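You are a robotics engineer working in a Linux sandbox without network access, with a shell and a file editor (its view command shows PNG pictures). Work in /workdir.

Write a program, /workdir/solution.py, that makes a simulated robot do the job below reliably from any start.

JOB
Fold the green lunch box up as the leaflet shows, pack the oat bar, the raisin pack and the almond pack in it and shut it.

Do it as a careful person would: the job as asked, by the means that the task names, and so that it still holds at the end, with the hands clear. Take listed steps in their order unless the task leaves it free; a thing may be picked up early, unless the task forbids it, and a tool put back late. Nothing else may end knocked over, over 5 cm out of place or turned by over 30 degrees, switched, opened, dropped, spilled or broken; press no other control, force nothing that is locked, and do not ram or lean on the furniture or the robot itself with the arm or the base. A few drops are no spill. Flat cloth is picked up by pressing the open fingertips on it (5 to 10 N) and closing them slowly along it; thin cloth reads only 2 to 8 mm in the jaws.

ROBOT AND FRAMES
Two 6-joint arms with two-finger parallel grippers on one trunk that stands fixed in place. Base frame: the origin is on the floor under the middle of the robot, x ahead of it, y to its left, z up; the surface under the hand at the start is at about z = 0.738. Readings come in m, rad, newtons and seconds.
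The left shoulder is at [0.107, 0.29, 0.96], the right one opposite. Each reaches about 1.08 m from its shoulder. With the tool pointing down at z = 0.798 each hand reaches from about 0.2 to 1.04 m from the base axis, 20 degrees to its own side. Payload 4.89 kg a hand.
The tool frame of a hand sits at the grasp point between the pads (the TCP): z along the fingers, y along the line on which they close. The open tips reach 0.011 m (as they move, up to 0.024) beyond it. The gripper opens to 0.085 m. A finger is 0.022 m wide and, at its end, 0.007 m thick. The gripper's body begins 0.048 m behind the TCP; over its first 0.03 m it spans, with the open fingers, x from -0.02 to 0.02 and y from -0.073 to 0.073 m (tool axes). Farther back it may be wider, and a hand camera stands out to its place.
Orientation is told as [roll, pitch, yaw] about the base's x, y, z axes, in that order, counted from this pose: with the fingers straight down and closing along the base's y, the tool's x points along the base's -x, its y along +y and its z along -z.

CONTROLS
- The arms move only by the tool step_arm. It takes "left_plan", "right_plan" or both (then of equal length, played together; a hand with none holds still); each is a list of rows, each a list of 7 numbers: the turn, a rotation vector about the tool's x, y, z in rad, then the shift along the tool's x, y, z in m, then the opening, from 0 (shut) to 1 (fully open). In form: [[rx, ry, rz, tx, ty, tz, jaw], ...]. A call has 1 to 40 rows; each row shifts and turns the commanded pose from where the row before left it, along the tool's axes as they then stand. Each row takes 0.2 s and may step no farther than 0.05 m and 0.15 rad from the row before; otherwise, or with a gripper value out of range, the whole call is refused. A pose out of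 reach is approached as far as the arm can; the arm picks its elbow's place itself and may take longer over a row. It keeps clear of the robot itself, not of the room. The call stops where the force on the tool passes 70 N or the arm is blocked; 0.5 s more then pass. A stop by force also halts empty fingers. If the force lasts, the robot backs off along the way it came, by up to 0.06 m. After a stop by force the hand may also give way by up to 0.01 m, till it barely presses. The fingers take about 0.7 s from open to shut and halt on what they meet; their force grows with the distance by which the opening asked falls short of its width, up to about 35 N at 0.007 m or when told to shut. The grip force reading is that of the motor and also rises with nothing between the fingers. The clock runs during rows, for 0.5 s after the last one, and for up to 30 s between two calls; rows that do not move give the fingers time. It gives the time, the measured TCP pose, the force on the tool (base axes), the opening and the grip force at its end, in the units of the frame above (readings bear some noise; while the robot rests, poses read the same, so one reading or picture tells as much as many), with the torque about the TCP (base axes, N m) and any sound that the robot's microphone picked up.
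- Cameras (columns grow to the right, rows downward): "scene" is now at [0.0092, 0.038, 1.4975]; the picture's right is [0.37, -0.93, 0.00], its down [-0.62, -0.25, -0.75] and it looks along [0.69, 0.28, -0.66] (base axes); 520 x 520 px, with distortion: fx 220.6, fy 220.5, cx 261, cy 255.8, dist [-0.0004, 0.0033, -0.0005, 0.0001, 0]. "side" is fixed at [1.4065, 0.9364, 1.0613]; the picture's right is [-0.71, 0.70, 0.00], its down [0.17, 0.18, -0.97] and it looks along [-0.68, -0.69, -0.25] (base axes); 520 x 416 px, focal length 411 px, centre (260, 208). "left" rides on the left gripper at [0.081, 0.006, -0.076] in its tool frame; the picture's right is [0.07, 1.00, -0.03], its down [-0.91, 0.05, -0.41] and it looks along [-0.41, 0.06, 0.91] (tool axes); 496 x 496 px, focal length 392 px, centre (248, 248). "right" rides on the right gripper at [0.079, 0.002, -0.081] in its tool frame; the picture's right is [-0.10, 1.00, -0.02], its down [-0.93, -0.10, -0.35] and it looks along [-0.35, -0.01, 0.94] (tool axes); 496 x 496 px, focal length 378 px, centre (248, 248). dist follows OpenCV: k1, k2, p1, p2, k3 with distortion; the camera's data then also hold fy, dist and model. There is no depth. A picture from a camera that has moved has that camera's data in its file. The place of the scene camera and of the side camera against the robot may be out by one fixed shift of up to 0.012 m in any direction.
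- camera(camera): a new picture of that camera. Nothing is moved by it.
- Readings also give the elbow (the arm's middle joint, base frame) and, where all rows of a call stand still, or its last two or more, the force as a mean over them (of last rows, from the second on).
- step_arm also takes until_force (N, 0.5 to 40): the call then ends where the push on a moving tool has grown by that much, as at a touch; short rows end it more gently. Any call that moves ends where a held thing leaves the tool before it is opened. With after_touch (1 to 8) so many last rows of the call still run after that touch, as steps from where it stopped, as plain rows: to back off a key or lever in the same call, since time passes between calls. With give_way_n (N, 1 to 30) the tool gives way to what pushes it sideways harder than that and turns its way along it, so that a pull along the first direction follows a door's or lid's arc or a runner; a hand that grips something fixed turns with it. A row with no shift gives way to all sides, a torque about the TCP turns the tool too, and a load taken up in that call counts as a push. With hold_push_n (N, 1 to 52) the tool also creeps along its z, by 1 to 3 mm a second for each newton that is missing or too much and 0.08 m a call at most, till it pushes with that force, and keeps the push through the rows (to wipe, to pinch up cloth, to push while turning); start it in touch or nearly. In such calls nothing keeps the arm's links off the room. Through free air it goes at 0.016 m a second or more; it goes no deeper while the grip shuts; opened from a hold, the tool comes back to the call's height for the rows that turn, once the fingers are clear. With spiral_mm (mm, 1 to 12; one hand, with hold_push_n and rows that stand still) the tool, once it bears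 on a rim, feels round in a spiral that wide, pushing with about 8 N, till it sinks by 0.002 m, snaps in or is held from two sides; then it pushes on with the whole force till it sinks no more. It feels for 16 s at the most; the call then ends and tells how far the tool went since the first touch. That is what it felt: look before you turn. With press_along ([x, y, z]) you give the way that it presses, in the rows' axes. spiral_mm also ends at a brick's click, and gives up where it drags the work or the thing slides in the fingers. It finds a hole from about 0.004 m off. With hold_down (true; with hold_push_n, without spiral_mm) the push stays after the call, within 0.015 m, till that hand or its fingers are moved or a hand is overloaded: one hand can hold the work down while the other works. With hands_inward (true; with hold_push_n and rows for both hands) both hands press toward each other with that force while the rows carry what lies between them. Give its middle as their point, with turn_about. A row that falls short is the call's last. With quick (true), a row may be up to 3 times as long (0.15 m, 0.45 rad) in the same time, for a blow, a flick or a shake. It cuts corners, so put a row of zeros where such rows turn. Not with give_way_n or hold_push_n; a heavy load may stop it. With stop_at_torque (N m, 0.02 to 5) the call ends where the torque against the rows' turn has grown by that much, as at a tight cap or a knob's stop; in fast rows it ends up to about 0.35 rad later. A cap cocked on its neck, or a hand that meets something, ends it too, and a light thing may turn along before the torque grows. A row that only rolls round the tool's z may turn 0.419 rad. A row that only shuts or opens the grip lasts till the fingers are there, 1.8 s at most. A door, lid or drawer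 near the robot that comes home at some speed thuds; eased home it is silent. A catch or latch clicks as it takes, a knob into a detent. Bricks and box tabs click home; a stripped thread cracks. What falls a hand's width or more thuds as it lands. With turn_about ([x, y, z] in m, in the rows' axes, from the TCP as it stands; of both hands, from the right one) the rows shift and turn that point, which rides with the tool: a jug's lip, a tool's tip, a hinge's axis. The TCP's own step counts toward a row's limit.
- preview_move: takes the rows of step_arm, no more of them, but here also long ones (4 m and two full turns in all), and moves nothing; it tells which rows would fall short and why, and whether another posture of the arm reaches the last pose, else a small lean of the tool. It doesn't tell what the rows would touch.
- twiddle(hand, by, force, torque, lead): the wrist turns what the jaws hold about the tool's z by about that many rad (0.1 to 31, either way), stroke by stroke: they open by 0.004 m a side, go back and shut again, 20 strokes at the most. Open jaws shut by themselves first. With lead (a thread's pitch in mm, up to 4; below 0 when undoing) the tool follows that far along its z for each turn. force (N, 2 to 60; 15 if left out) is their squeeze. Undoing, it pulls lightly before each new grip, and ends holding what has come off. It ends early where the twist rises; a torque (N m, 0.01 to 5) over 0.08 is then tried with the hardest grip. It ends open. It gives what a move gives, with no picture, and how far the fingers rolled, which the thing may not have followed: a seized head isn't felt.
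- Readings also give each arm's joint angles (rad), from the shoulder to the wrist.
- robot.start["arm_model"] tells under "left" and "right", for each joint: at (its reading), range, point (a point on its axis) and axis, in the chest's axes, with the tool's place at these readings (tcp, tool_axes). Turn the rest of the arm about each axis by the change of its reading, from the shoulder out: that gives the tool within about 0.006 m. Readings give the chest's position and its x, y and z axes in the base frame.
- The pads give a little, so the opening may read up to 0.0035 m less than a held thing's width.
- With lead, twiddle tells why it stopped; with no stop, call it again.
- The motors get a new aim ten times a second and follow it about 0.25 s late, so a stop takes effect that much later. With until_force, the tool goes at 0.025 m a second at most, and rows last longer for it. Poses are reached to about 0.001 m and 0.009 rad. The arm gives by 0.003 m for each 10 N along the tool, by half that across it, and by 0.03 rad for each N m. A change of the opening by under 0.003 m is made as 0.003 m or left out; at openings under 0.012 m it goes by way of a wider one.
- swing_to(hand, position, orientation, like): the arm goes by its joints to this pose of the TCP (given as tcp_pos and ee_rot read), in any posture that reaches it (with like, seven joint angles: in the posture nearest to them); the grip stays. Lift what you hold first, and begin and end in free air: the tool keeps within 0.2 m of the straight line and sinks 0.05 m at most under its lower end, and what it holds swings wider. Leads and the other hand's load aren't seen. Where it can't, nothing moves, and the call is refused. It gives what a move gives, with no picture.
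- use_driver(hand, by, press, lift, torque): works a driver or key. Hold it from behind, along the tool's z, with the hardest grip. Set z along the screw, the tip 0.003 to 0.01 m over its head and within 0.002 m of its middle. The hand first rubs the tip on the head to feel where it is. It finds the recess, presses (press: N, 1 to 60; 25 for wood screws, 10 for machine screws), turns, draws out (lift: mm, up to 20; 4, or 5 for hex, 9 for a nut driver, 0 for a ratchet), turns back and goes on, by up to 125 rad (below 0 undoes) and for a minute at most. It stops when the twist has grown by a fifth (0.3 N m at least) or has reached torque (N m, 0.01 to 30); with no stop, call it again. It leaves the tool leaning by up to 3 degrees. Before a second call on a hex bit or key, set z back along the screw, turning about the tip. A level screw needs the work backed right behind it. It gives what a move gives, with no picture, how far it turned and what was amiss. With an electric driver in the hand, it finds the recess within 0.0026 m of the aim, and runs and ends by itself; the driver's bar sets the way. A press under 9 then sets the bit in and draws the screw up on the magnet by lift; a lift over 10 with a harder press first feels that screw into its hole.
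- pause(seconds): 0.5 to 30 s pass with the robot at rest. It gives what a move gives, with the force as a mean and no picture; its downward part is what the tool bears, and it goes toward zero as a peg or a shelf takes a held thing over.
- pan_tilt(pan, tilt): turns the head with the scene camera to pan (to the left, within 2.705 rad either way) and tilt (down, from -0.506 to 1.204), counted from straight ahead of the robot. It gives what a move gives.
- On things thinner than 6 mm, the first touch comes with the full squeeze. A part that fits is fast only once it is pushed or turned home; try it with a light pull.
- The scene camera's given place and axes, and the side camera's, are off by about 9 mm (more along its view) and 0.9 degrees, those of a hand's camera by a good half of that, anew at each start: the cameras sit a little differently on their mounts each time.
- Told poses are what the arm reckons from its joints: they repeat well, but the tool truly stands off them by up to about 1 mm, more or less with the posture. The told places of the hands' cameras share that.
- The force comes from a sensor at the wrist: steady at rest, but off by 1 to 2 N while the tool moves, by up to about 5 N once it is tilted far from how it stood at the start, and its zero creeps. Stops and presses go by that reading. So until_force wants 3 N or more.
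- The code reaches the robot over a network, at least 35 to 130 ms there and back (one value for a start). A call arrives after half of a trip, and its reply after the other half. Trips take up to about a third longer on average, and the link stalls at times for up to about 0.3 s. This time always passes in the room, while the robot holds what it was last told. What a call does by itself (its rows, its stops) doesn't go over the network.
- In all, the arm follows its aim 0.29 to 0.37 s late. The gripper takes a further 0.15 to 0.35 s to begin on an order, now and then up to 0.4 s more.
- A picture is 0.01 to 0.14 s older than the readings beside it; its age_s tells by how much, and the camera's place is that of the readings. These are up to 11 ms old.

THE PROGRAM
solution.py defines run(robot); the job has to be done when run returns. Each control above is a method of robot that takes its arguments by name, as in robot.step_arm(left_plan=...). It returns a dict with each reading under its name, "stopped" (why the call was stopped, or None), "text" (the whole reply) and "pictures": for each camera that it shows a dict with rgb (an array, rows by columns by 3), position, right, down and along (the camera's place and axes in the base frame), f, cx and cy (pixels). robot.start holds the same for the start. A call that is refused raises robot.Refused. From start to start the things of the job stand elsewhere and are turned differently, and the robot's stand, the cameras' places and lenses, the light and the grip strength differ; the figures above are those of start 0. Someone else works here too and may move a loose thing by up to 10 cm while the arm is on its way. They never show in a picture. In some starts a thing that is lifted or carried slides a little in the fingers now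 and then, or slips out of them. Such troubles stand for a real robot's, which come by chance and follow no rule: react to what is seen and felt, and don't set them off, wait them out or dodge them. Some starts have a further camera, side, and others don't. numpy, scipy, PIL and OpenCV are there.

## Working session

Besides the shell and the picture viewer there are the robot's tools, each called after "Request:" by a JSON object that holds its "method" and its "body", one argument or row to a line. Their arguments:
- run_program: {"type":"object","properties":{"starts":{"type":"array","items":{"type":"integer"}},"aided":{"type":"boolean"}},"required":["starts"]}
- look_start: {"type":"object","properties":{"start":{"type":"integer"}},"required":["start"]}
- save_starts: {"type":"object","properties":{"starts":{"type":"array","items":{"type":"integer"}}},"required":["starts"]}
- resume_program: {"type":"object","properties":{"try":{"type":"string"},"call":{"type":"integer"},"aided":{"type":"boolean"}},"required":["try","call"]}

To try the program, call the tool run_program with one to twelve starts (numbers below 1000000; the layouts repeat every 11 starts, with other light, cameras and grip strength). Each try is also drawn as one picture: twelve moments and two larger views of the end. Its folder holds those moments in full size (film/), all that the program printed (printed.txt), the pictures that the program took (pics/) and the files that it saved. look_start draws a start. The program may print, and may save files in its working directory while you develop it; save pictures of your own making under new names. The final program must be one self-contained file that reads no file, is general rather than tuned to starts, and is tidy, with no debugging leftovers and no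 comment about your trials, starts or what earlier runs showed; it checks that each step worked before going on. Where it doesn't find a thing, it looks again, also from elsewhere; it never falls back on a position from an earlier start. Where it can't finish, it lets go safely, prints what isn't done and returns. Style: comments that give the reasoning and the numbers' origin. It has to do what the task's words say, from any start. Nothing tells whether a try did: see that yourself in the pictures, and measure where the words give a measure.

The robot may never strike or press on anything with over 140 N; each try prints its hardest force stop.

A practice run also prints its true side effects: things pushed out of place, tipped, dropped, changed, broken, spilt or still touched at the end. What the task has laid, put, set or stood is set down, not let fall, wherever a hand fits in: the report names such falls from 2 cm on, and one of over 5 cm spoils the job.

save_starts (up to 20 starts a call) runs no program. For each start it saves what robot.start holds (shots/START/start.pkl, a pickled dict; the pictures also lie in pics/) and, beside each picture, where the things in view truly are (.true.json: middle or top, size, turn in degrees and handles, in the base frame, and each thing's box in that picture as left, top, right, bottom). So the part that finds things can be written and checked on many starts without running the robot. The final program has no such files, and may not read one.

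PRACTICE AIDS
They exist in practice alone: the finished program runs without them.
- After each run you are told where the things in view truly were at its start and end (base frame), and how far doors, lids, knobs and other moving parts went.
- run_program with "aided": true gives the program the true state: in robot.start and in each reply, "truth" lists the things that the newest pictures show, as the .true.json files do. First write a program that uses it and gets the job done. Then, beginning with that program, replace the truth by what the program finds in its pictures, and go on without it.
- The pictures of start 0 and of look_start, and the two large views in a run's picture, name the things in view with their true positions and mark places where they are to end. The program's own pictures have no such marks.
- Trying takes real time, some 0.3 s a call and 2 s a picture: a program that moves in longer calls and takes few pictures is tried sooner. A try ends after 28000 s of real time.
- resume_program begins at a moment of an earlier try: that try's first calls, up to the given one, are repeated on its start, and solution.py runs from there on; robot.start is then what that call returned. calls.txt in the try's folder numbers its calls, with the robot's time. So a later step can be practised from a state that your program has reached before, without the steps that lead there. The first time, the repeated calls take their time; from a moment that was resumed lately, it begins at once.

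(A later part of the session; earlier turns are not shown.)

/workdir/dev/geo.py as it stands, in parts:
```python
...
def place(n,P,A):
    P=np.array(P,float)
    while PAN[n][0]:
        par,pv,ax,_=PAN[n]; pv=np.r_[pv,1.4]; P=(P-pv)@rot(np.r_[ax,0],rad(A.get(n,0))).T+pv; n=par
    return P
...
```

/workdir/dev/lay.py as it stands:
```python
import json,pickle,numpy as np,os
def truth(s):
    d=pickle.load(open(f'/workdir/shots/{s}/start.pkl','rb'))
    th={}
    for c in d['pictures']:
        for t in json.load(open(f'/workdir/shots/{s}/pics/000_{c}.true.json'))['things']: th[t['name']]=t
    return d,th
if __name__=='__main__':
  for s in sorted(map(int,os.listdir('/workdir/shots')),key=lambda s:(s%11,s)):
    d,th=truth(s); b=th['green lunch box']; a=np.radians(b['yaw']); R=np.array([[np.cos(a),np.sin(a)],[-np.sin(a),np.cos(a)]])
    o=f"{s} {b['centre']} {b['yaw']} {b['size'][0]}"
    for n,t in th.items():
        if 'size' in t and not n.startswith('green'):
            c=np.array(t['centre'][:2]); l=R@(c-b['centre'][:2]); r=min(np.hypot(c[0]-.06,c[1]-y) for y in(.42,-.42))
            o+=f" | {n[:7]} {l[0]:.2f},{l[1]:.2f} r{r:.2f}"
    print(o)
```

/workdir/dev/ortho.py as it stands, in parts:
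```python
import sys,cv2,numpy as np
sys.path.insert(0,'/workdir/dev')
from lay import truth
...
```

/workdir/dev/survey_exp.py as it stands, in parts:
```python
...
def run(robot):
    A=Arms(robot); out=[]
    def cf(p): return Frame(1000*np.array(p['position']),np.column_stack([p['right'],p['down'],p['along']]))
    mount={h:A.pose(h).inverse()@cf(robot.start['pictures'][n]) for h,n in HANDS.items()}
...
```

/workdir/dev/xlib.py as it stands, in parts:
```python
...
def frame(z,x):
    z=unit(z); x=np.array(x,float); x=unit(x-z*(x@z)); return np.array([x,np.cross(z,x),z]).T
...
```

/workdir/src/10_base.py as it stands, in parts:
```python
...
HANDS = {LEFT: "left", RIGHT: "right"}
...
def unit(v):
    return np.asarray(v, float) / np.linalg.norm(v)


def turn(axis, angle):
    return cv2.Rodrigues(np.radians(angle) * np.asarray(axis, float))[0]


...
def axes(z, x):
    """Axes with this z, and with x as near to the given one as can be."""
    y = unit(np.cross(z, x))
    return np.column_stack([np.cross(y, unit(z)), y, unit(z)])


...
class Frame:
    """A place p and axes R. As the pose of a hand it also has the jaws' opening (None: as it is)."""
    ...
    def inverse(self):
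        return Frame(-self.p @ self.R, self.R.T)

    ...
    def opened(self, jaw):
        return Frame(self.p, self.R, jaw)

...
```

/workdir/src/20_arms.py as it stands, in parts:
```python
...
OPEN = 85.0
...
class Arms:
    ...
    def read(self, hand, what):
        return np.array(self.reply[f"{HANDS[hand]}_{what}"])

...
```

View /tmp/o.png

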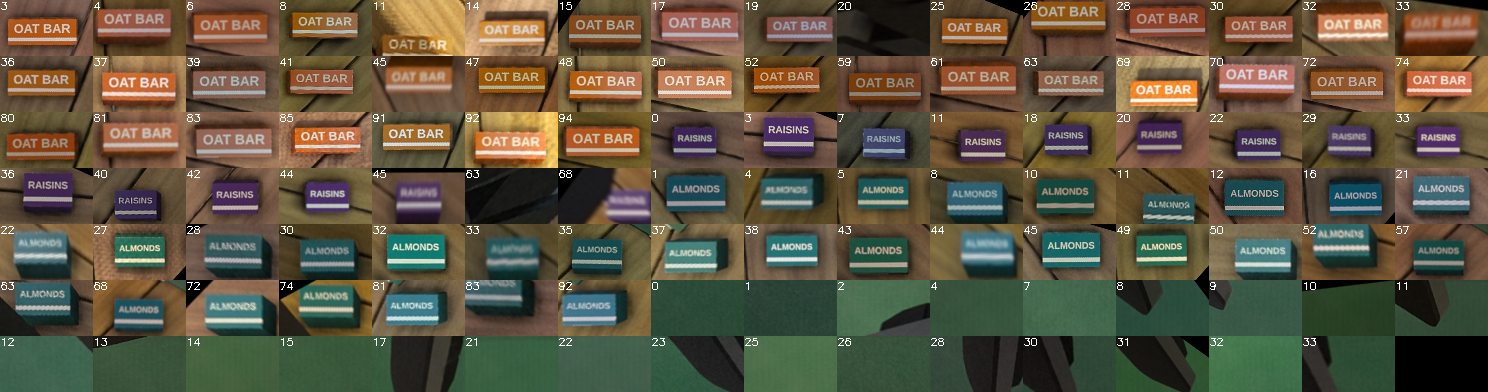

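```bash
cd /workdir && ls src && cat > /tmp/t3.py <<'E'
import sys; sys.path.insert(0,'/workdir/dev')
from lay import *
import cv2
T=[]
for n,ss in(('oat bar',(3,25,36,91)),('raisin pack',(0,3,42,44)),('almond pack',(1,5,38,45))):
  for s in ss:
    d,th=truth(s); best=None
    for c in('left','right'):
        p=d['pictures'][c]; t=th[n]; a=np.radians(t['yaw']); u,v=np.meshgrid(np.arange(-60,60,1/3),np.arange(-36,36,1/3))
        G=np.dstack([u*np.cos(a)+v*np.sin(a),u*np.sin(a)-v*np.cos(a),u*0+8])/1000+t['centre']
        P=(G-p['position'])@np.column_stack([p['right'],p['down'],p['along']]); uv=(P[...,:2]/P[...,2:]*p['f']+248).astype('f')
        if ((uv>0)&(uv<496)).all(2).mean()>.9: best=cv2.putText(cv2.remap(p['rgb'],uv,None,2)[...,::-1].copy(),f"{s} {t['size']}",(0,12),0,.45,(255,255,255))
    T.append(best)
cv2.imwrite('/tmp/o.png',np.vstack([np.hstack(T[i:i+4]) for i in range(0,12,4)]))
E
python3 /tmp/t3.py
```

```text
10_base.py
20_arms.py
```

View /tmp/o.png

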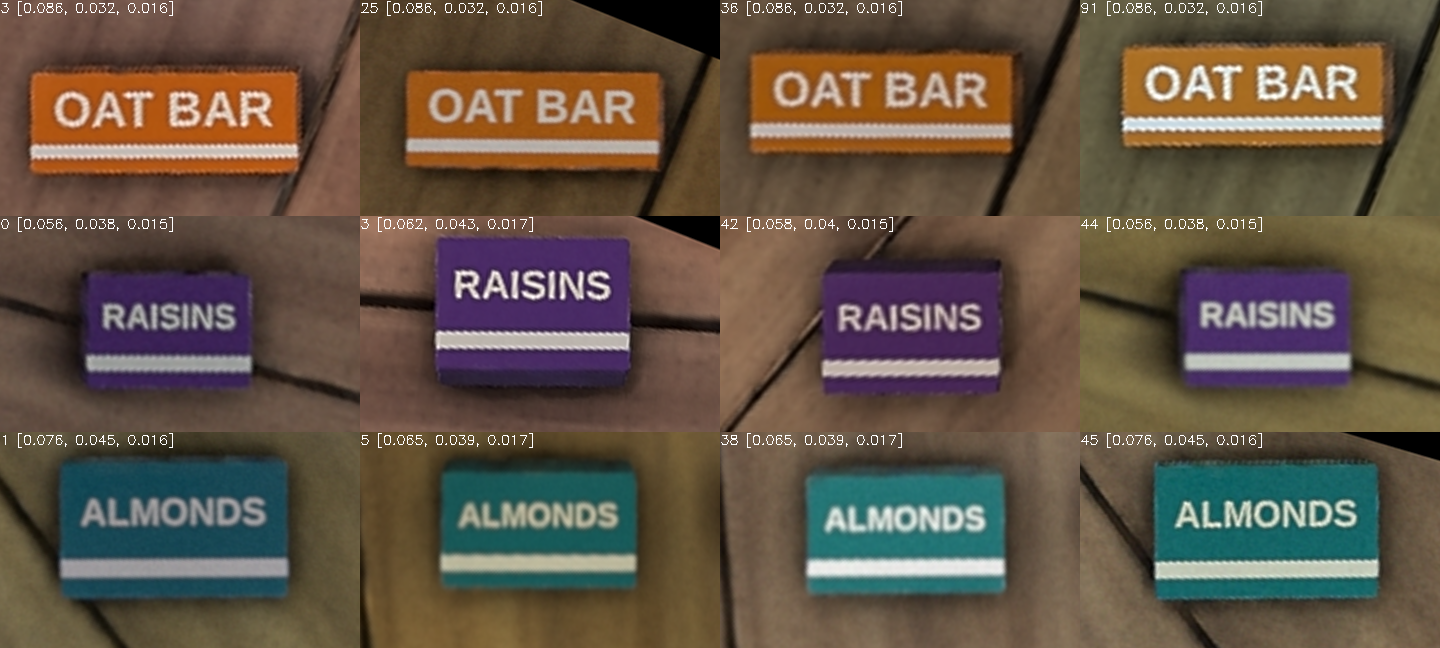

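```bash
cd /workdir && grep "table dz" runs/028_start0/log.txt
cat > src/30_eyes.py <<'E'
# ---------------------------------------------------------------- the cameras

def blur(image, sigma):
    return cv2.GaussianBlur(image, (0, 0), sigma)


def paint(image, outline, value=1):
    """Fill a polygon whose corners are given to a fraction of a pixel."""
    return cv2.fillPoly(image, [np.round(np.clip(outline, -9999, 9999) * 16).astype(np.int32)], value, shift=4)


class View:
    """A hand camera's picture, with the means to compare it with things in the base frame."""

    def __init__(self, picture, hand, tool, errors):
        self.hand, self.errors = hand, errors
        R = np.column_stack([picture["right"], picture["down"], picture["along"]])
        self.told = Frame(1000 * np.array(picture["position"]), Rotation.from_matrix(R).as_matrix())
        self.K = np.array([[picture["f"], 0, picture["cx"] - 0.5],
                           [0, picture.get("fy", picture["f"]), picture["cy"] - 0.5], [0, 0, 1]])
        rgb = cv2.undistort(np.array(picture["rgb"]), self.K, np.array(picture.get("dist", np.zeros(5)), float))
        # In logarithms, light and shade add the same to all channels; the 12 keeps dark pixels' grain down.
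        self.log = np.log(rgb.astype(np.float32) + 12)
        self.green = self.log[..., 1] - self.log[..., 0]
        self.free = np.ones(rgb.shape[:2], np.float32)          # 0 where the hand's own open fingers are
        for side in (-1, 1):
            finger = [(x, side * y, z) for x in (-17, 17) for y, z in ((36, 18), (62, 18), (82, -35), (36, -35))]
            paint(self.free, cv2.convexHull(self.pixels(tool(finger)).astype(np.float32))[:, 0], 0)

    @property
    def camera(self):
        return self.told @ self.errors[self.hand]

    def pixels(self, points):
        rays = self.camera.inverse()(points) @ self.K.T
        return rays[..., :2] / np.maximum(rays[..., 2:], 1)

    def from_above(self, image, plane, size, cell):
        """The image as it lies on a frame's xy plane; columns run along x and rows along y from its origin."""
        plane = self.camera.inverse() @ plane
        H = self.K @ np.column_stack([cell * plane.R[:, 0], cell * plane.R[:, 1], plane.p])
        return cv2.warpPerspective(image, H, size, flags=cv2.INTER_LINEAR | cv2.WARP_INVERSE_MAP)


class Eyes:
    """The two hand cameras. `errors` is how each truly sits against its told place, once that is measured."""

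    def __init__(self, robot, arms):
        self.robot, self.arms, self.errors = robot, arms, {hand: Frame() for hand in HANDS}
        self.mounts = {hand: arms.pose(hand).inverse() @ self.view(hand).told for hand in HANDS}

    def view(self, hand):
        picture = self.robot.camera(camera=HANDS[hand])["pictures"][HANDS[hand]]
        return View(picture, hand, self.arms.pose(hand), self.errors)

    def pose(self, hand, eye, target, camera):
        """The hand's pose from which its camera, on the side `camera` of the hand, looks from eye at target."""
        along = np.subtract(target, eye)
        return (Frame(eye, axes(along, np.cross(along, camera))) @ self.mounts[hand].inverse()).opened(OPEN)


# ---------------------------------------------------------------- finding the snacks

# Mean sizes (they vary by 8 %), the letters' share of the width, and the wrapper's colour against its white print.
Snack = namedtuple("Snack", "length width letters colour")
SNACKS = {"almond pack": Snack(70, 42, 0.21, (0.25, 0.55, 0.58)),
          "raisin pack": Snack(58, 40, 0.24, (0.48, 0.30, 0.62)),
          "oat bar": Snack(90, 34, 0.34, (0.95, 0.56, 0.26))}
SNACK_HEIGHT = 16
Sighting = namedtuple("Sighting", "place scale score")          # place: the top's middle, x along the length


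def label(snack):
    """Masks of wrapper, white print and surroundings, 2 mm a pixel: the name over a stripe, in a 4 mm margin."""
    u, v = np.meshgrid((np.arange(-16, 4 * snack.length + 16) + 0.5) / (4 * snack.length) - 0.5,
                       (np.arange(-16, 4 * snack.width + 16) + 0.5) / (4 * snack.width) - 0.5)
    top = (abs(u) < 0.5) & (abs(v) < 0.5)
    white = top * (abs(v + 0.28) < 0.07) + 0.45 * (abs(u) < 0.41) * (abs(v - 0.12) < snack.letters / 2)
    masks = np.dstack([top - white, white, ~top]).astype(np.float32)
    return blur(cv2.resize(masks, None, fx=1 / 8, fy=1 / 8, interpolation=cv2.INTER_AREA), 0.9)


def find_snack(view, name, near, radius):
    """The best sighting of a snack whose top is level with `near` and within the radius of it, or None.
    Colour alone won't do, as the oat bar can have the wood's: the print's pattern is searched for at all turns,
    and the wrapper's hue is then judged against the print, which takes the camera's colour cast out."""
    snack = SNACKS[name]
    masks = label(snack)
    shape = masks.shape[1::-1]
    middle = np.array([shape[0] - 1, shape[1] - 1, 0.0])
    hue = unit(np.log(snack.colour) - np.log(snack.colour).mean())
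    paleness = (view.log @ -hue).astype(np.float32) * view.free
    pattern = masks[2:-2, 2:-2, 1]
    cells, peaks = int(radius + snack.length / 2), []
    for yaw in range(0, 360, 10):
        plane = Frame(near, turn(Z, yaw)) @ Frame([-cells, -cells, 0])
        flat = blur(view.from_above(paleness, plane, (cells, cells), 2), 0.8)
        spread = cv2.blur(flat * flat, pattern.shape[::-1], anchor=(0, 0)) - cv2.blur(
            flat, pattern.shape[::-1], anchor=(0, 0)) ** 2
        match = cv2.matchTemplate(flat, pattern, cv2.TM_CCOEFF) / (pattern.size * pattern.std())
        match /= np.sqrt(spread[:match.shape[0], :match.shape[1]] + 0.04 ** 2)          # the wood's grain is fainter
        _, peak, _, corner = cv2.minMaxLoc(match)
        peaks.append((peak, plane @ Frame(2 * np.array([*corner, 0]) + middle - [4, 4, 0])))

    def compare(place, scale):
        patch = blur(view.from_above(view.log, place @ Frame(-scale * middle), shape, 2 * scale), 0.8).reshape(-1, 3)
        patch = np.exp(patch)
        colours = np.linalg.lstsq(masks.reshape(-1, 3), patch, rcond=None)[0]
        weight = 1 - 0.7 * masks[..., 2].reshape(-1, 1)          # the surroundings need not be of one colour
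        rest = weight * (patch - masks.reshape(-1, 3) @ colours)
        return rest.ravel() / (np.linalg.norm(weight * (patch - patch.mean(0))) + 1), np.log(colours.clip(5))

    sightings = []
    for peak, guess in sorted(peaks, key=lambda entry: -entry[0])[:5]:
        def adjusted(v):
            return guess @ Frame([v[0] - 100, v[1] - 100, 0], turn(Z, v[2] - 100)), v[3] / 100

        if peak > 0.45:
            # Shift, turn and per cent of size are all counted from 100, which makes the solver probe by 0.5.
            best = least_squares(lambda v: compare(*adjusted(v))[0], [100.0] * 4, bounds=(85, 115),
                                 diff_step=0.005, max_nfev=15).x
            rest, colours = compare(*adjusted(best))
            tint = colours[0] - colours[1]
            if rest @ rest < 0.4 and tint.mean() < -0.2 and tint @ hue > max(0.2, 0.8 * np.sqrt(3) * tint.std()):
                sightings.append(Sighting(*adjusted(best), 1 - rest @ rest))
    return max(sightings, key=lambda sighting: sighting.score, default=None)


E
cat > dev/test_snack.py <<'E'
import sys,glob,time; sys.path.insert(0,'/workdir/dev')
from lay import *
from multiprocessing import Pool
for f in sorted(glob.glob('/workdir/src/*.py')): exec(open(f).read())
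cv2.setNumThreads(1)
def one(s):
    d,th=truth(s); o=[]
    for h,c in HANDS.items():
        tool=Frame(1000*np.array(d[c+'_tcp_pos']),np.diag([-1.,1,-1])); v=View(d['pictures'][c],h,tool,{h:Frame()})
        for n in SNACKS:
            t=th[n]; p=1000*np.array([*t['centre'][:2],t['foot_top_z'][1]]); F=Frame(p,turn(Z,t['yaw']))
            q=v.pixels(F([(a*500*t['size'][0],b*500*t['size'][1],0) for a in(-1,1) for b in(-1,1)])).astype(int)
            vis=sum(0<=a<496 and 0<=b<496 and v.free[b,a]>0 for a,b in q)
            r=find_snack(v,n,[tool.p[0]+150,tool.p[1],p[2]],400)
            if r: e=F.inverse()@r.place; o.append((s,c,n,vis,round(e.p[0]),round(e.p[1]),round(e.yaw),round(r.scale*SNACKS[n].length-1000*t['size'][0]),round(float(r.score),2)))
            elif vis==4: o.append((s,c,n,'MISS',round(np.linalg.norm(p-v.camera.p))))
    return o
if __name__=='__main__':
    t=time.time(); R=sum(Pool().map(one,sorted(map(int,os.listdir('/workdir/shots')))),[]); print(time.time()-t,os.cpu_count())
    ok=[r for r in R if r[3]!='MISS' and max(map(abs,r[4:7]))<22]
    print(len(ok),'err sd',np.std([r[4:8] for r in ok],0),'mean',np.mean([r[4:8] for r in ok],0),'score',np.percentile([r[8] for r in ok],[0,5,25,50]))
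    for r in R:
        if r not in ok: print(r)
E
OMP_NUM_THREADS=1 python3 dev/test_snack.py
```

```text
table dz -0.5
table dz -0.4
table dz 0.1
table dz -0.4
33.976338386535645 2
76 err sd [5.1307523  4.98687682 0.55247492 2.10341202] mean [-0.06578947  0.30263158  0.22368421  0.25      ] score [0.71   0.7475 0.87   0.92  ]
(7, 'right', 'raisin pack', 'MISS', 388)
(11, 'left', 'almond pack', 'MISS', 613)
(11, 'left', 'oat bar', 'MISS', 724)
(13, 'right', 'almond pack', 'MISS', 400)
(22, 'left', 'almond pack', 'MISS', 751)
(35, 'right', 'almond pack', 'MISS', 427)
(40, 'right', 'raisin pack', 'MISS', 449)
(43, 'left', 'oat bar', 'MISS', 566)
(48, 'right', 'oat bar', 'MISS', 372)
(57, 'right', 'almond pack', 'MISS', 416)
(68, 'right', 'almond pack', 'MISS', 442)
(68, 'right', 'raisin pack', np.int64(4), 31, -11, -1, -5, 0.88)
(83, 'left', 'almond pack', np.int64(3), -28, 27, -1, 2, 0.87)
```

```bash
cd /workdir && cat > /tmp/t4.py <<'E'
import sys,glob,time; sys.path.insert(0,'/workdir/dev')
from lay import *
for f in sorted(glob.glob('/workdir/src/*.py')): exec(open(f).read().replace("            if rest @ rest < 0.4","            print('   ',round(peak,2),np.round(adjusted(best)[0].p-P0)[:2],np.round(best-100),round(rest@rest,2),np.exp(tint).round(2),(tint@hue).round(2),(np.sqrt(3)*tint.std()).round(2))\n            if rest @ rest < 0.4").replace("[:5]","[:2]"))
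T=[]
for s,c,n in((7,'right','raisin pack'),(13,'right','almond pack'),(35,'right','almond pack'),(40,'right','raisin pack'),(48,'right','oat bar'),(43,'left','oat bar'),(68,'right','raisin pack'),(17,'right','oat bar')):
    d,th=truth(s); h=1; tool=Frame(1000*np.array(d[c+'_tcp_pos']),np.diag([-1.,1,-1])); v=View(d['pictures'][c],h,tool,{h:Frame()}); t=th[n]; P0=1000*np.array([*t['centre'][:2],t['foot_top_z'][1]])
    print(s,n,P0-tool.p); find_snack(v,n,[tool.p[0]+150,tool.p[1],P0[2]],400)
    T.append(cv2.resize((d['pictures'][c]['rgb'][...,::-1]*(.6+.4*v.free[...,None])+40*(1-v.free[...,None])).astype('uint8'),(330,330),interpolation=cv2.INTER_AREA))
cv2.imwrite('/tmp/o.png',np.vstack([np.hstack(T[:4]),np.hstack(T[4:])]))
E
python3 /tmp/t4.py
```

```text
7 raisin pack [ 119.3  -79.1 -246.1]
    0.49 [-1. -6.] [ 1.  1.  1. -2.] 0.9 [1.13 1.13 1.78] 0.28 0.37
    0.47 [-2. 13.] [-2.  7.  2. -2.] 0.65 [1.96 2.33 1.98] -0.13 0.14
13 almond pack [  90.6  145.6 -256.5]
    0.54 [-116.   26.] [2. 1. 2. 7.] 0.73 [0.08 0.08 0.1 ] 0.12 0.17
    0.51 [  52. -415.] [-0.  0. -0.  0.] 0.68 [0.07 0.07 0.08] 0.07 0.08
35 almond pack [  76.2  164.  -288.4]
    0.63 [23. 71.] [10.  4. -2. 12.] 0.86 [1.54 1.76 2.08] 0.19 0.21
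    0.62 [40. 72.] [-2.  8.  1. 15.] 0.84 [1.22 1.29 1.34] 0.06 0.07
40 raisin pack [ 118.9 -110.2 -309.2]
    0.53 [334. 172.] [13.  1.  4. -5.] 0.52 [1.82 2.19 3.21] 0.21 0.41
    0.49 [ 2. 26.] [0. 0. 0. 0.] 0.91 [0.75 0.7  1.33] 0.41 0.5
48 oat bar [  68.1   49.5 -260. ]
    0.6 [ 31. -25.] [0. 0. 2. 2.] 0.75 [0.95 0.72 0.54] 0.39 0.39
    0.53 [ 207. -198.] [ 1. -1. -3.  5.] 0.71 [1.03 1.04 1.04] -0.01 0.01
43 oat bar [ 374.7   37.1 -251.4]
    0.53 [-223.  140.] [ 2. -1. -1. -4.] 0.89 [1.06 1.06 1.06] -0.0 0.0
    0.52 [-209.   79.] [15.  9. 10. -6.] 0.9 [0.61 0.64 0.61] 0.0 0.04
68 raisin pack [ 600.3  139.5 -314.5]
    0.58 [-31. -10.] [-3.  1. -2. -6.] 0.12 [0.51 0.43 0.6 ] 0.23 0.23
    0.57 [-507.  101.] [  9.   0.   3. -14.] 0.65 [0.04 0.06 0.13] 0.44 0.88
17 oat bar [ 122.    48.5 -248. ]
    0.69 [-0.  5.] [-0.  0.  3. 11.] 0.13 [0.88 0.56 0.48] 0.42 0.45
    0.55 [21.  2.] [ 0. -0.  2. -4.] 0.66 [0.72 0.54 0.45] 0.32 0.33
```

View /tmp/o.png

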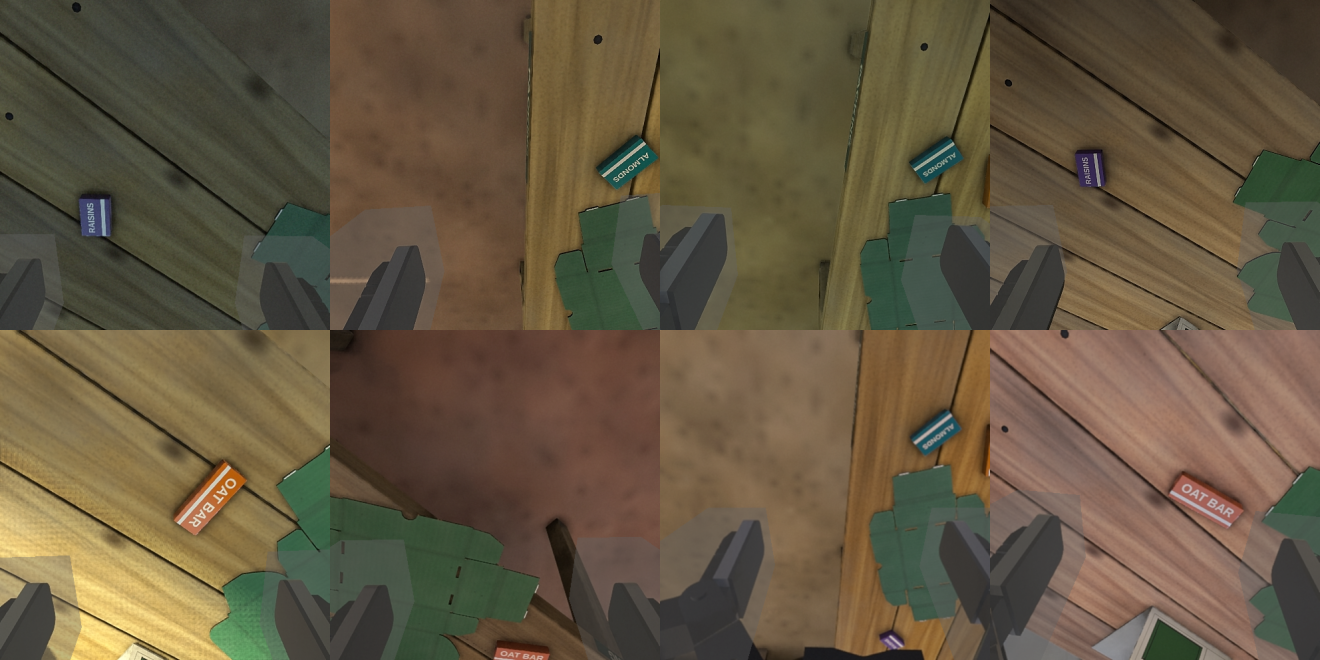

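```bash
cd /workdir && python3 - <<'E'
p='src/30_eyes.py'; s=open(p).read()
s=s.replace("""        for side in (-1, 1):
            finger = [(x, side * y, z) for x in (-17, 17) for y, z in ((36, 18), (62, 18), (82, -35), (36, -35))]
            paint(self.free, cv2.convexHull(self.pixels(tool(finger)).astype(np.float32))[:, 0], 0)
""","""        finger = np.array([(x, y, z) for x in (-14, 14) for y, z in ((37, 15), (56, 15), (76, -42), (37, -42))])
        palm = [(x, y, -45) for x in (-20, 38) for y in (-45, 45)]
        for part in (finger, finger * [1, -1, 1], palm):
            paint(self.free, cv2.convexHull(self.pixels(tool(part)).astype(np.float32))[:, 0], 0)
""")
s=s.replace("""    paleness = (view.log @ -hue).astype(np.float32) * view.free
    pattern = masks[2:-2, 2:-2, 1]
""","""    paleness = view.log[..., np.argmin(snack.colour)].copy()          # the channel in which the print stands out most
    pattern = masks[4:-4, 4:-4, 1]
""").replace("range(0, 360, 10)","range(0, 360, 6)").replace("middle - [4, 4, 0]","middle - [8, 8, 0]").replace("0.04 ** 2","0.08 ** 2").replace("[:5]:","[:8]:")
open(p,'w').write(s)
E
OMP_NUM_THREADS=1 python3 dev/test_snack.py; sed -i 's/"\[:5\]"/"[:8]"/' /tmp/t4.py; python3 /tmp/t4.py
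```

```text
55.614752769470215 2
71 err sd [5.23580065 5.64997678 0.67752189 2.27402643] mean [-0.71830986 -0.36619718  0.14084507 -0.4084507 ] score [0.69 0.74 0.87 0.92]
(4, 'right', 'oat bar', 'MISS', 406)
(8, 'right', 'oat bar', 'MISS', 426)
(17, 'right', 'oat bar', 'MISS', 387)
(19, 'right', 'oat bar', 'MISS', 404)
(28, 'right', 'oat bar', 'MISS', 368)
(30, 'right', 'oat bar', 'MISS', 408)
(37, 'right', 'oat bar', 'MISS', 454)
(39, 'right', 'oat bar', 'MISS', 392)
(48, 'right', 'oat bar', 'MISS', 372)
(50, 'right', 'oat bar', 'MISS', 432)
(52, 'right', 'oat bar', 'MISS', 443)
(59, 'right', 'oat bar', 'MISS', 418)
(61, 'right', 'oat bar', 'MISS', 387)
(68, 'right', 'raisin pack', np.int64(0), 31, -11, -1, -5, 0.88)
(70, 'right', 'oat bar', 'MISS', 392)
(83, 'left', 'almond pack', np.int64(0), -28, 27, -1, 3, 0.87)
(83, 'right', 'oat bar', 'MISS', 397)
(94, 'right', 'oat bar', 'MISS', 383)
7 raisin pack [ 119.3  -79.1 -246.1]
    0.89 [-1.  4.] [ 0. -1. -0. -6.] 0.06 [0.5  0.46 0.63] 0.22 0.24
    0.72 [-1.  4.] [ 0.  0.  6. -6.] 0.06 [0.51 0.46 0.64] 0.22 0.24
13 almond pack [  90.6  145.6 -256.5]
    0.86 [ 6. -0.] [ 1.  0.  1. -6.] 0.15 [0.2  0.53 0.55] 0.81 0.81
    0.76 [13.  6.] [ 0.  0.  0. -1.] 0.83 [0.56 1.11 1.48] 0.69 0.71
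35 almond pack [  76.2  164.  -288.4]
    0.88 [-7.  5.] [ 1.  0.  0. -9.] 0.08 [0.2  0.49 0.57] 0.8 0.8
    0.73 [-2. 15.] [ 2. -1.  1. -5.] 0.71 [0.51 1.02 1.44] 0.73 0.75
40 raisin pack [ 118.9 -110.2 -309.2]
    0.87 [ 5. 11.] [ 1. -1.  0. -6.] 0.15 [0.46 0.38 0.64] 0.37 0.38
    0.76 [ 6. 10.] [ 0.  1. -2. -0.] 0.36 [0.54 0.46 0.65] 0.25 0.25
48 oat bar [  68.1   49.5 -260. ]
    0.72 [-139. -226.] [-5. -0.  1. 14.] 0.8 [0.04 0.05 0.07] -0.33 0.34
    0.71 [268.  53.] [-2. -1. -1. 15.] 0.75 [0.03 0.03 0.04] -0.22 0.32
43 oat bar [ 374.7   37.1 -251.4]
    0.72 [-154.   71.] [-4.  0.  1. 15.] 0.74 [0.43 0.45 0.39] 0.08 0.11
    0.72 [-493.  -49.] [ 2. -1.  0.  3.] 0.79 [0.06 0.08 0.1 ] -0.36 0.37
68 raisin pack [ 600.3  139.5 -314.5]
    0.84 [-554.    0.] [ 1.  0.  0. -6.] 0.11 [0.21 0.49 0.57] -0.04 0.78
    0.82 [-31. -10.] [ 1. -1. -4. -6.] 0.12 [0.51 0.43 0.6 ] 0.22 0.23
17 oat bar [ 122.    48.5 -248. ]
    0.72 [-106.  126.] [-1.  0.  1.  1.] 0.84 [0.07 0.07 0.07] 0.03 0.04
    0.71 [362.  87.] [-2. -2. -0.  4.] 0.75 [0.04 0.04 0.04] -0.15 0.15
```

```bash
cd /workdir && python3 - <<'E'
p='src/30_eyes.py'; s=open(p).read()
a=s.index("    paleness = view.log"); b=s.index("    def compare(place")
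s=s[:a]+"""    # The print is both lighter and paler than the wrapper, which sets it off from shadows and gaps in the wood.
    cues = np.dstack([view.log[..., np.argmin(snack.colour)], view.log @ -hue, view.free]).astype(np.float32)
    pattern = masks[3:-3, 4:-4, 1]
    cells, peaks = int(radius + snack.length / 2), []

    def window(image):
        mean = cv2.blur(image, pattern.shape[::-1], anchor=(0, 0))
        return mean[:1 - pattern.shape[0], :1 - pattern.shape[1]]

    for yaw in range(0, 360, 6):
        plane = Frame(near, turn(Z, yaw)) @ Frame([-cells, -cells, 0])
        *flats, free = cv2.split(blur(view.from_above(cues, plane, (cells, cells), 2), 0.8))
        match = sum(cv2.matchTemplate(flat, pattern, cv2.TM_CCOEFF)
                    / np.sqrt(window(flat * flat) - window(flat) ** 2 + grain ** 2)
                    for flat, grain in zip(flats, (0.08, 0.03))) / (2 * pattern.size * pattern.std())
        _, peak, _, corner = cv2.minMaxLoc(match * (window(free) > 0.9))
        peaks.append((peak, plane @ Frame(2 * np.array([*corner, 0]) + middle - [8, 6, 0])))

"""+s[b:]
s=s.replace("peak > 0.45","peak > 0.4").replace("max(0.2, 0.8 *","max(0.12, 0.8 *")
open(p,'w').write(s)
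E
OMP_NUM_THREADS=1 python3 dev/test_snack.py;  python3 /tmp/t4.py | cut -c1-40
```

```text
106.39761543273926 2
70 err sd [4.61499331 4.82713419 0.57427861 2.28611604] mean [ 0.04285714 -0.31428571  0.11428571  0.12857143] score [0.66 0.73 0.86 0.91]
7 raisin pack [ 119.3  -79.1 -246.1]
    0.83 [-1.  4.] [ 0. -1. -0. -6.] 0.0
    0.71 [-1.  4.] [ 0.  0.  6. -6.] 0.0
13 almond pack [  90.6  145.6 -256.5]
    0.8 [ 6. -0.] [ 1.  0.  1. -6.] 0.15
    0.63 [14.  7.] [ 1.  1.  1. -2.] 0.7
35 almond pack [  76.2  164.  -288.4]
    0.84 [-7.  5.] [ 1.  0.  0. -9.] 0.0
    0.64 [ 0. 14.] [ 1.  1.  1. -1.] 0.6
40 raisin pack [ 118.9 -110.2 -309.2]
    0.81 [ 5. 11.] [ 1. -1.  0. -6.] 0.1
    0.7 [ 6. 10.] [ 0.  1. -2. -0.] 0.36
48 oat bar [  68.1   49.5 -260. ]
    0.57 [ 6. -7.] [0. 0. 2. 0.] 0.34 [0
    0.53 [ 6. -5.] [-1. -0. -4.  3.] 0.3
43 oat bar [ 374.7   37.1 -251.4]
    0.5 [-254. -109.] [ 0.  0. -0. -1.] 
    0.5 [-212.   36.] [ -2.   0.   1. -1
68 raisin pack [ 600.3  139.5 -314.5]
    0.45 [-581.  -19.] [-0.  6.  1. -2.]
    0.43 [-576.  -20.] [ -2.   9.  -5. -
17 oat bar [ 122.    48.5 -248. ]
    0.66 [1. 7.] [-2.  0.  3.  8.] 0.19 
    0.64 [0. 5.] [-3.  0. -3. 11.] 0.13 
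```

```bash
cd /workdir && cat > /tmp/t5.py <<'E'
import sys,glob,time; sys.path.insert(0,'/workdir/dev')
from lay import *
for f in sorted(glob.glob('/workdir/src/*.py')): exec(open(f).read())
T=[]
for n,c,ss in(('oat bar','right',(48,17,4,8,37,70)),('raisin pack','right',(7,40,0,11,22,33)),('almond pack','right',(13,35,57,5,38,16))):
  row=[]
  for s in ss:
    d,th=truth(s); h=1; tool=Frame(1000*np.array(d[c+'_tcp_pos']),np.diag([-1.,1,-1])); v=View(d['pictures'][c],h,tool,{h:Frame()}); t=th[n]; P0=1000*np.array([*t['centre'][:2],t['foot_top_z'][1]])
    r=find_snack(v,n,P0,60); im=np.zeros((120,240,3),'uint8')
    if r:
        im=(np.exp(v.from_above(v.log,r.place@Frame([-60*r.scale,-30*r.scale,0]),(240,120),r.scale/2))-12).clip(0,255).astype('uint8')[...,::-1].copy(); k=SNACKS[n]
        for a,b,l in((-.5,.5,.5),(-.35,-.21,.5),(.12-k.letters/2,.12+k.letters/2,.41)): cv2.rectangle(im,(int(120-2*l*k.length),int(60+2*a*k.width)),(int(120+2*l*k.length),int(60+2*b*k.width)),(0,0,0))
        cv2.putText(im,f"{r.score:.2f} {r.scale*k.length:.0f}/{t['size'][0]}",(0,12),0,.45,(255,255,255))
    row.append(im)
  T.append(np.hstack(row))
cv2.imwrite('/tmp/o.png',np.vstack(T))
E
python3 /tmp/t5.py
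```

```text
(no output)
```

View /tmp/o.png

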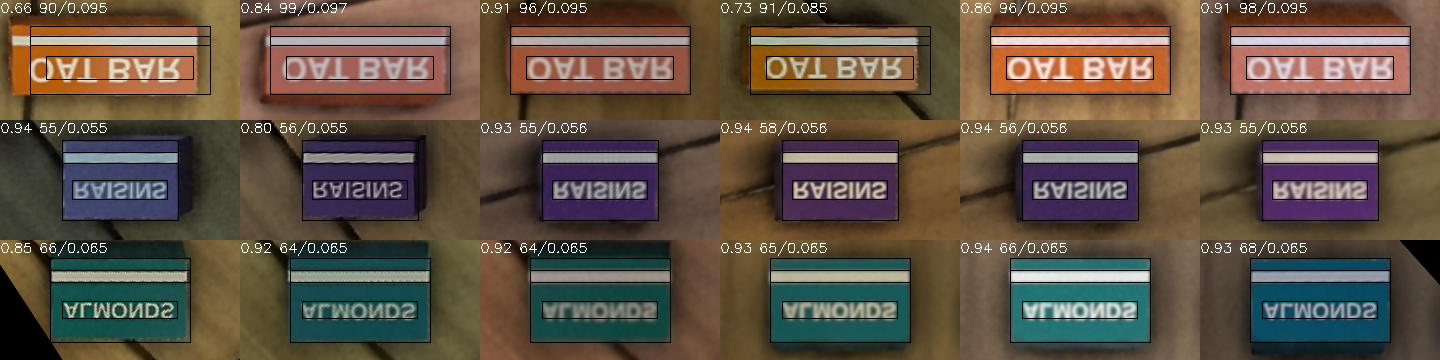

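```bash
cd /workdir && python3 - <<'E'
p='src/30_eyes.py'; s=open(p).read()
a=s.index("def label(snack)"); b=s.index("def find_snack")
s=s[:a]+'''def smear(image):
    """Blur a label along its length till its letters run into one band."""
    return cv2.GaussianBlur(image, (0, 0), sigmaX=2, sigmaY=0.8)


def label(snack):
    """Masks, 2 mm a pixel, of the wrapper, the white print (the name over a stripe), a 4 mm margin of
    surroundings, and a sheen that grows along the wrapper."""
    u, v = np.meshgrid((np.arange(-16, 4 * snack.length + 16) + 0.5) / (4 * snack.length) - 0.5,
                       (np.arange(-16, 4 * snack.width + 16) + 0.5) / (4 * snack.width) - 0.5)
    top = (abs(u) < 0.5) & (abs(v) < 0.5)
    white = top * (abs(v + 0.28) < 0.07) + 0.45 * (abs(u) < 0.41) * (abs(v - 0.12) < snack.letters / 2)
    masks = blur(np.dstack([top - white, white, ~top, top * u]).astype(np.float32), 3)
    return smear(cv2.resize(masks, None, fx=1 / 8, fy=1 / 8, interpolation=cv2.INTER_AREA))


'''+s[b:]
s=s.replace("cv2.split(blur(view.from_above(cues, plane, (cells, cells), 2), 0.8))","cv2.split(smear(view.from_above(cues, plane, (cells, cells), 2)))")
s=s.replace("""        patch = blur(view.from_above(view.log, place @ Frame(-scale * middle), shape, 2 * scale), 0.8).reshape(-1, 3)
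        patch = np.exp(patch)
""","""        patch = view.from_above(view.log, place @ Frame(-scale * middle), shape, 2 * scale)
        patch = smear(np.exp(patch)).reshape(-1, 3)
""").replace("masks.reshape(-1, 3)","masks.reshape(-1, 4)")
open(p,'w').write(s)
E
OMP_NUM_THREADS=1 python3 dev/test_snack.py;  python3 /tmp/t4.py | cut -c1-50 | tail -12
```

```text
119.52839589118958 2
72 err sd [4.74437207 4.83746232 0.93283303 2.1397455 ] mean [-0.06944444 -0.29166667  0.18055556  0.31944444] score [0.62   0.81   0.9375 0.95  ]
(18, 'left', 'oat bar', np.int64(0), -236, 96, -125, 2, 0.62)
(58, 'left', 'oat bar', np.int64(2), 27, -5, 3, -1, 0.66)
48 oat bar [  68.1   49.5 -260. ]
    0.61 [ 10. -10.] [1. 1. 2. 2.] 0.27 [0.9  0.59
    0.57 [ 1. -2.] [-9.  0. -3.  5.] 0.05 [0.86 0.
43 oat bar [ 374.7   37.1 -251.4]
    0.51 [-213.   36.] [ -3.   0.  -0. -15.] 0.69 
    0.5 [-254. -109.] [ 0.  1. -1. -8.] 0.7 [0.97 
68 raisin pack [ 600.3  139.5 -314.5]
    0.45 [-569.  -28.] [ 13.   9.   1. -15.] 0.67 
    0.44 [-581.  -18.] [-5.  7. -5. -2.] 0.66 [0.5
17 oat bar [ 122.    48.5 -248. ]
    0.71 [0. 5.] [-7.  0.  3. 10.] 0.07 [0.9  0.56
    0.68 [-0.  5.] [ 0.  0. -3. 11.] 0.07 [0.9  0.
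```

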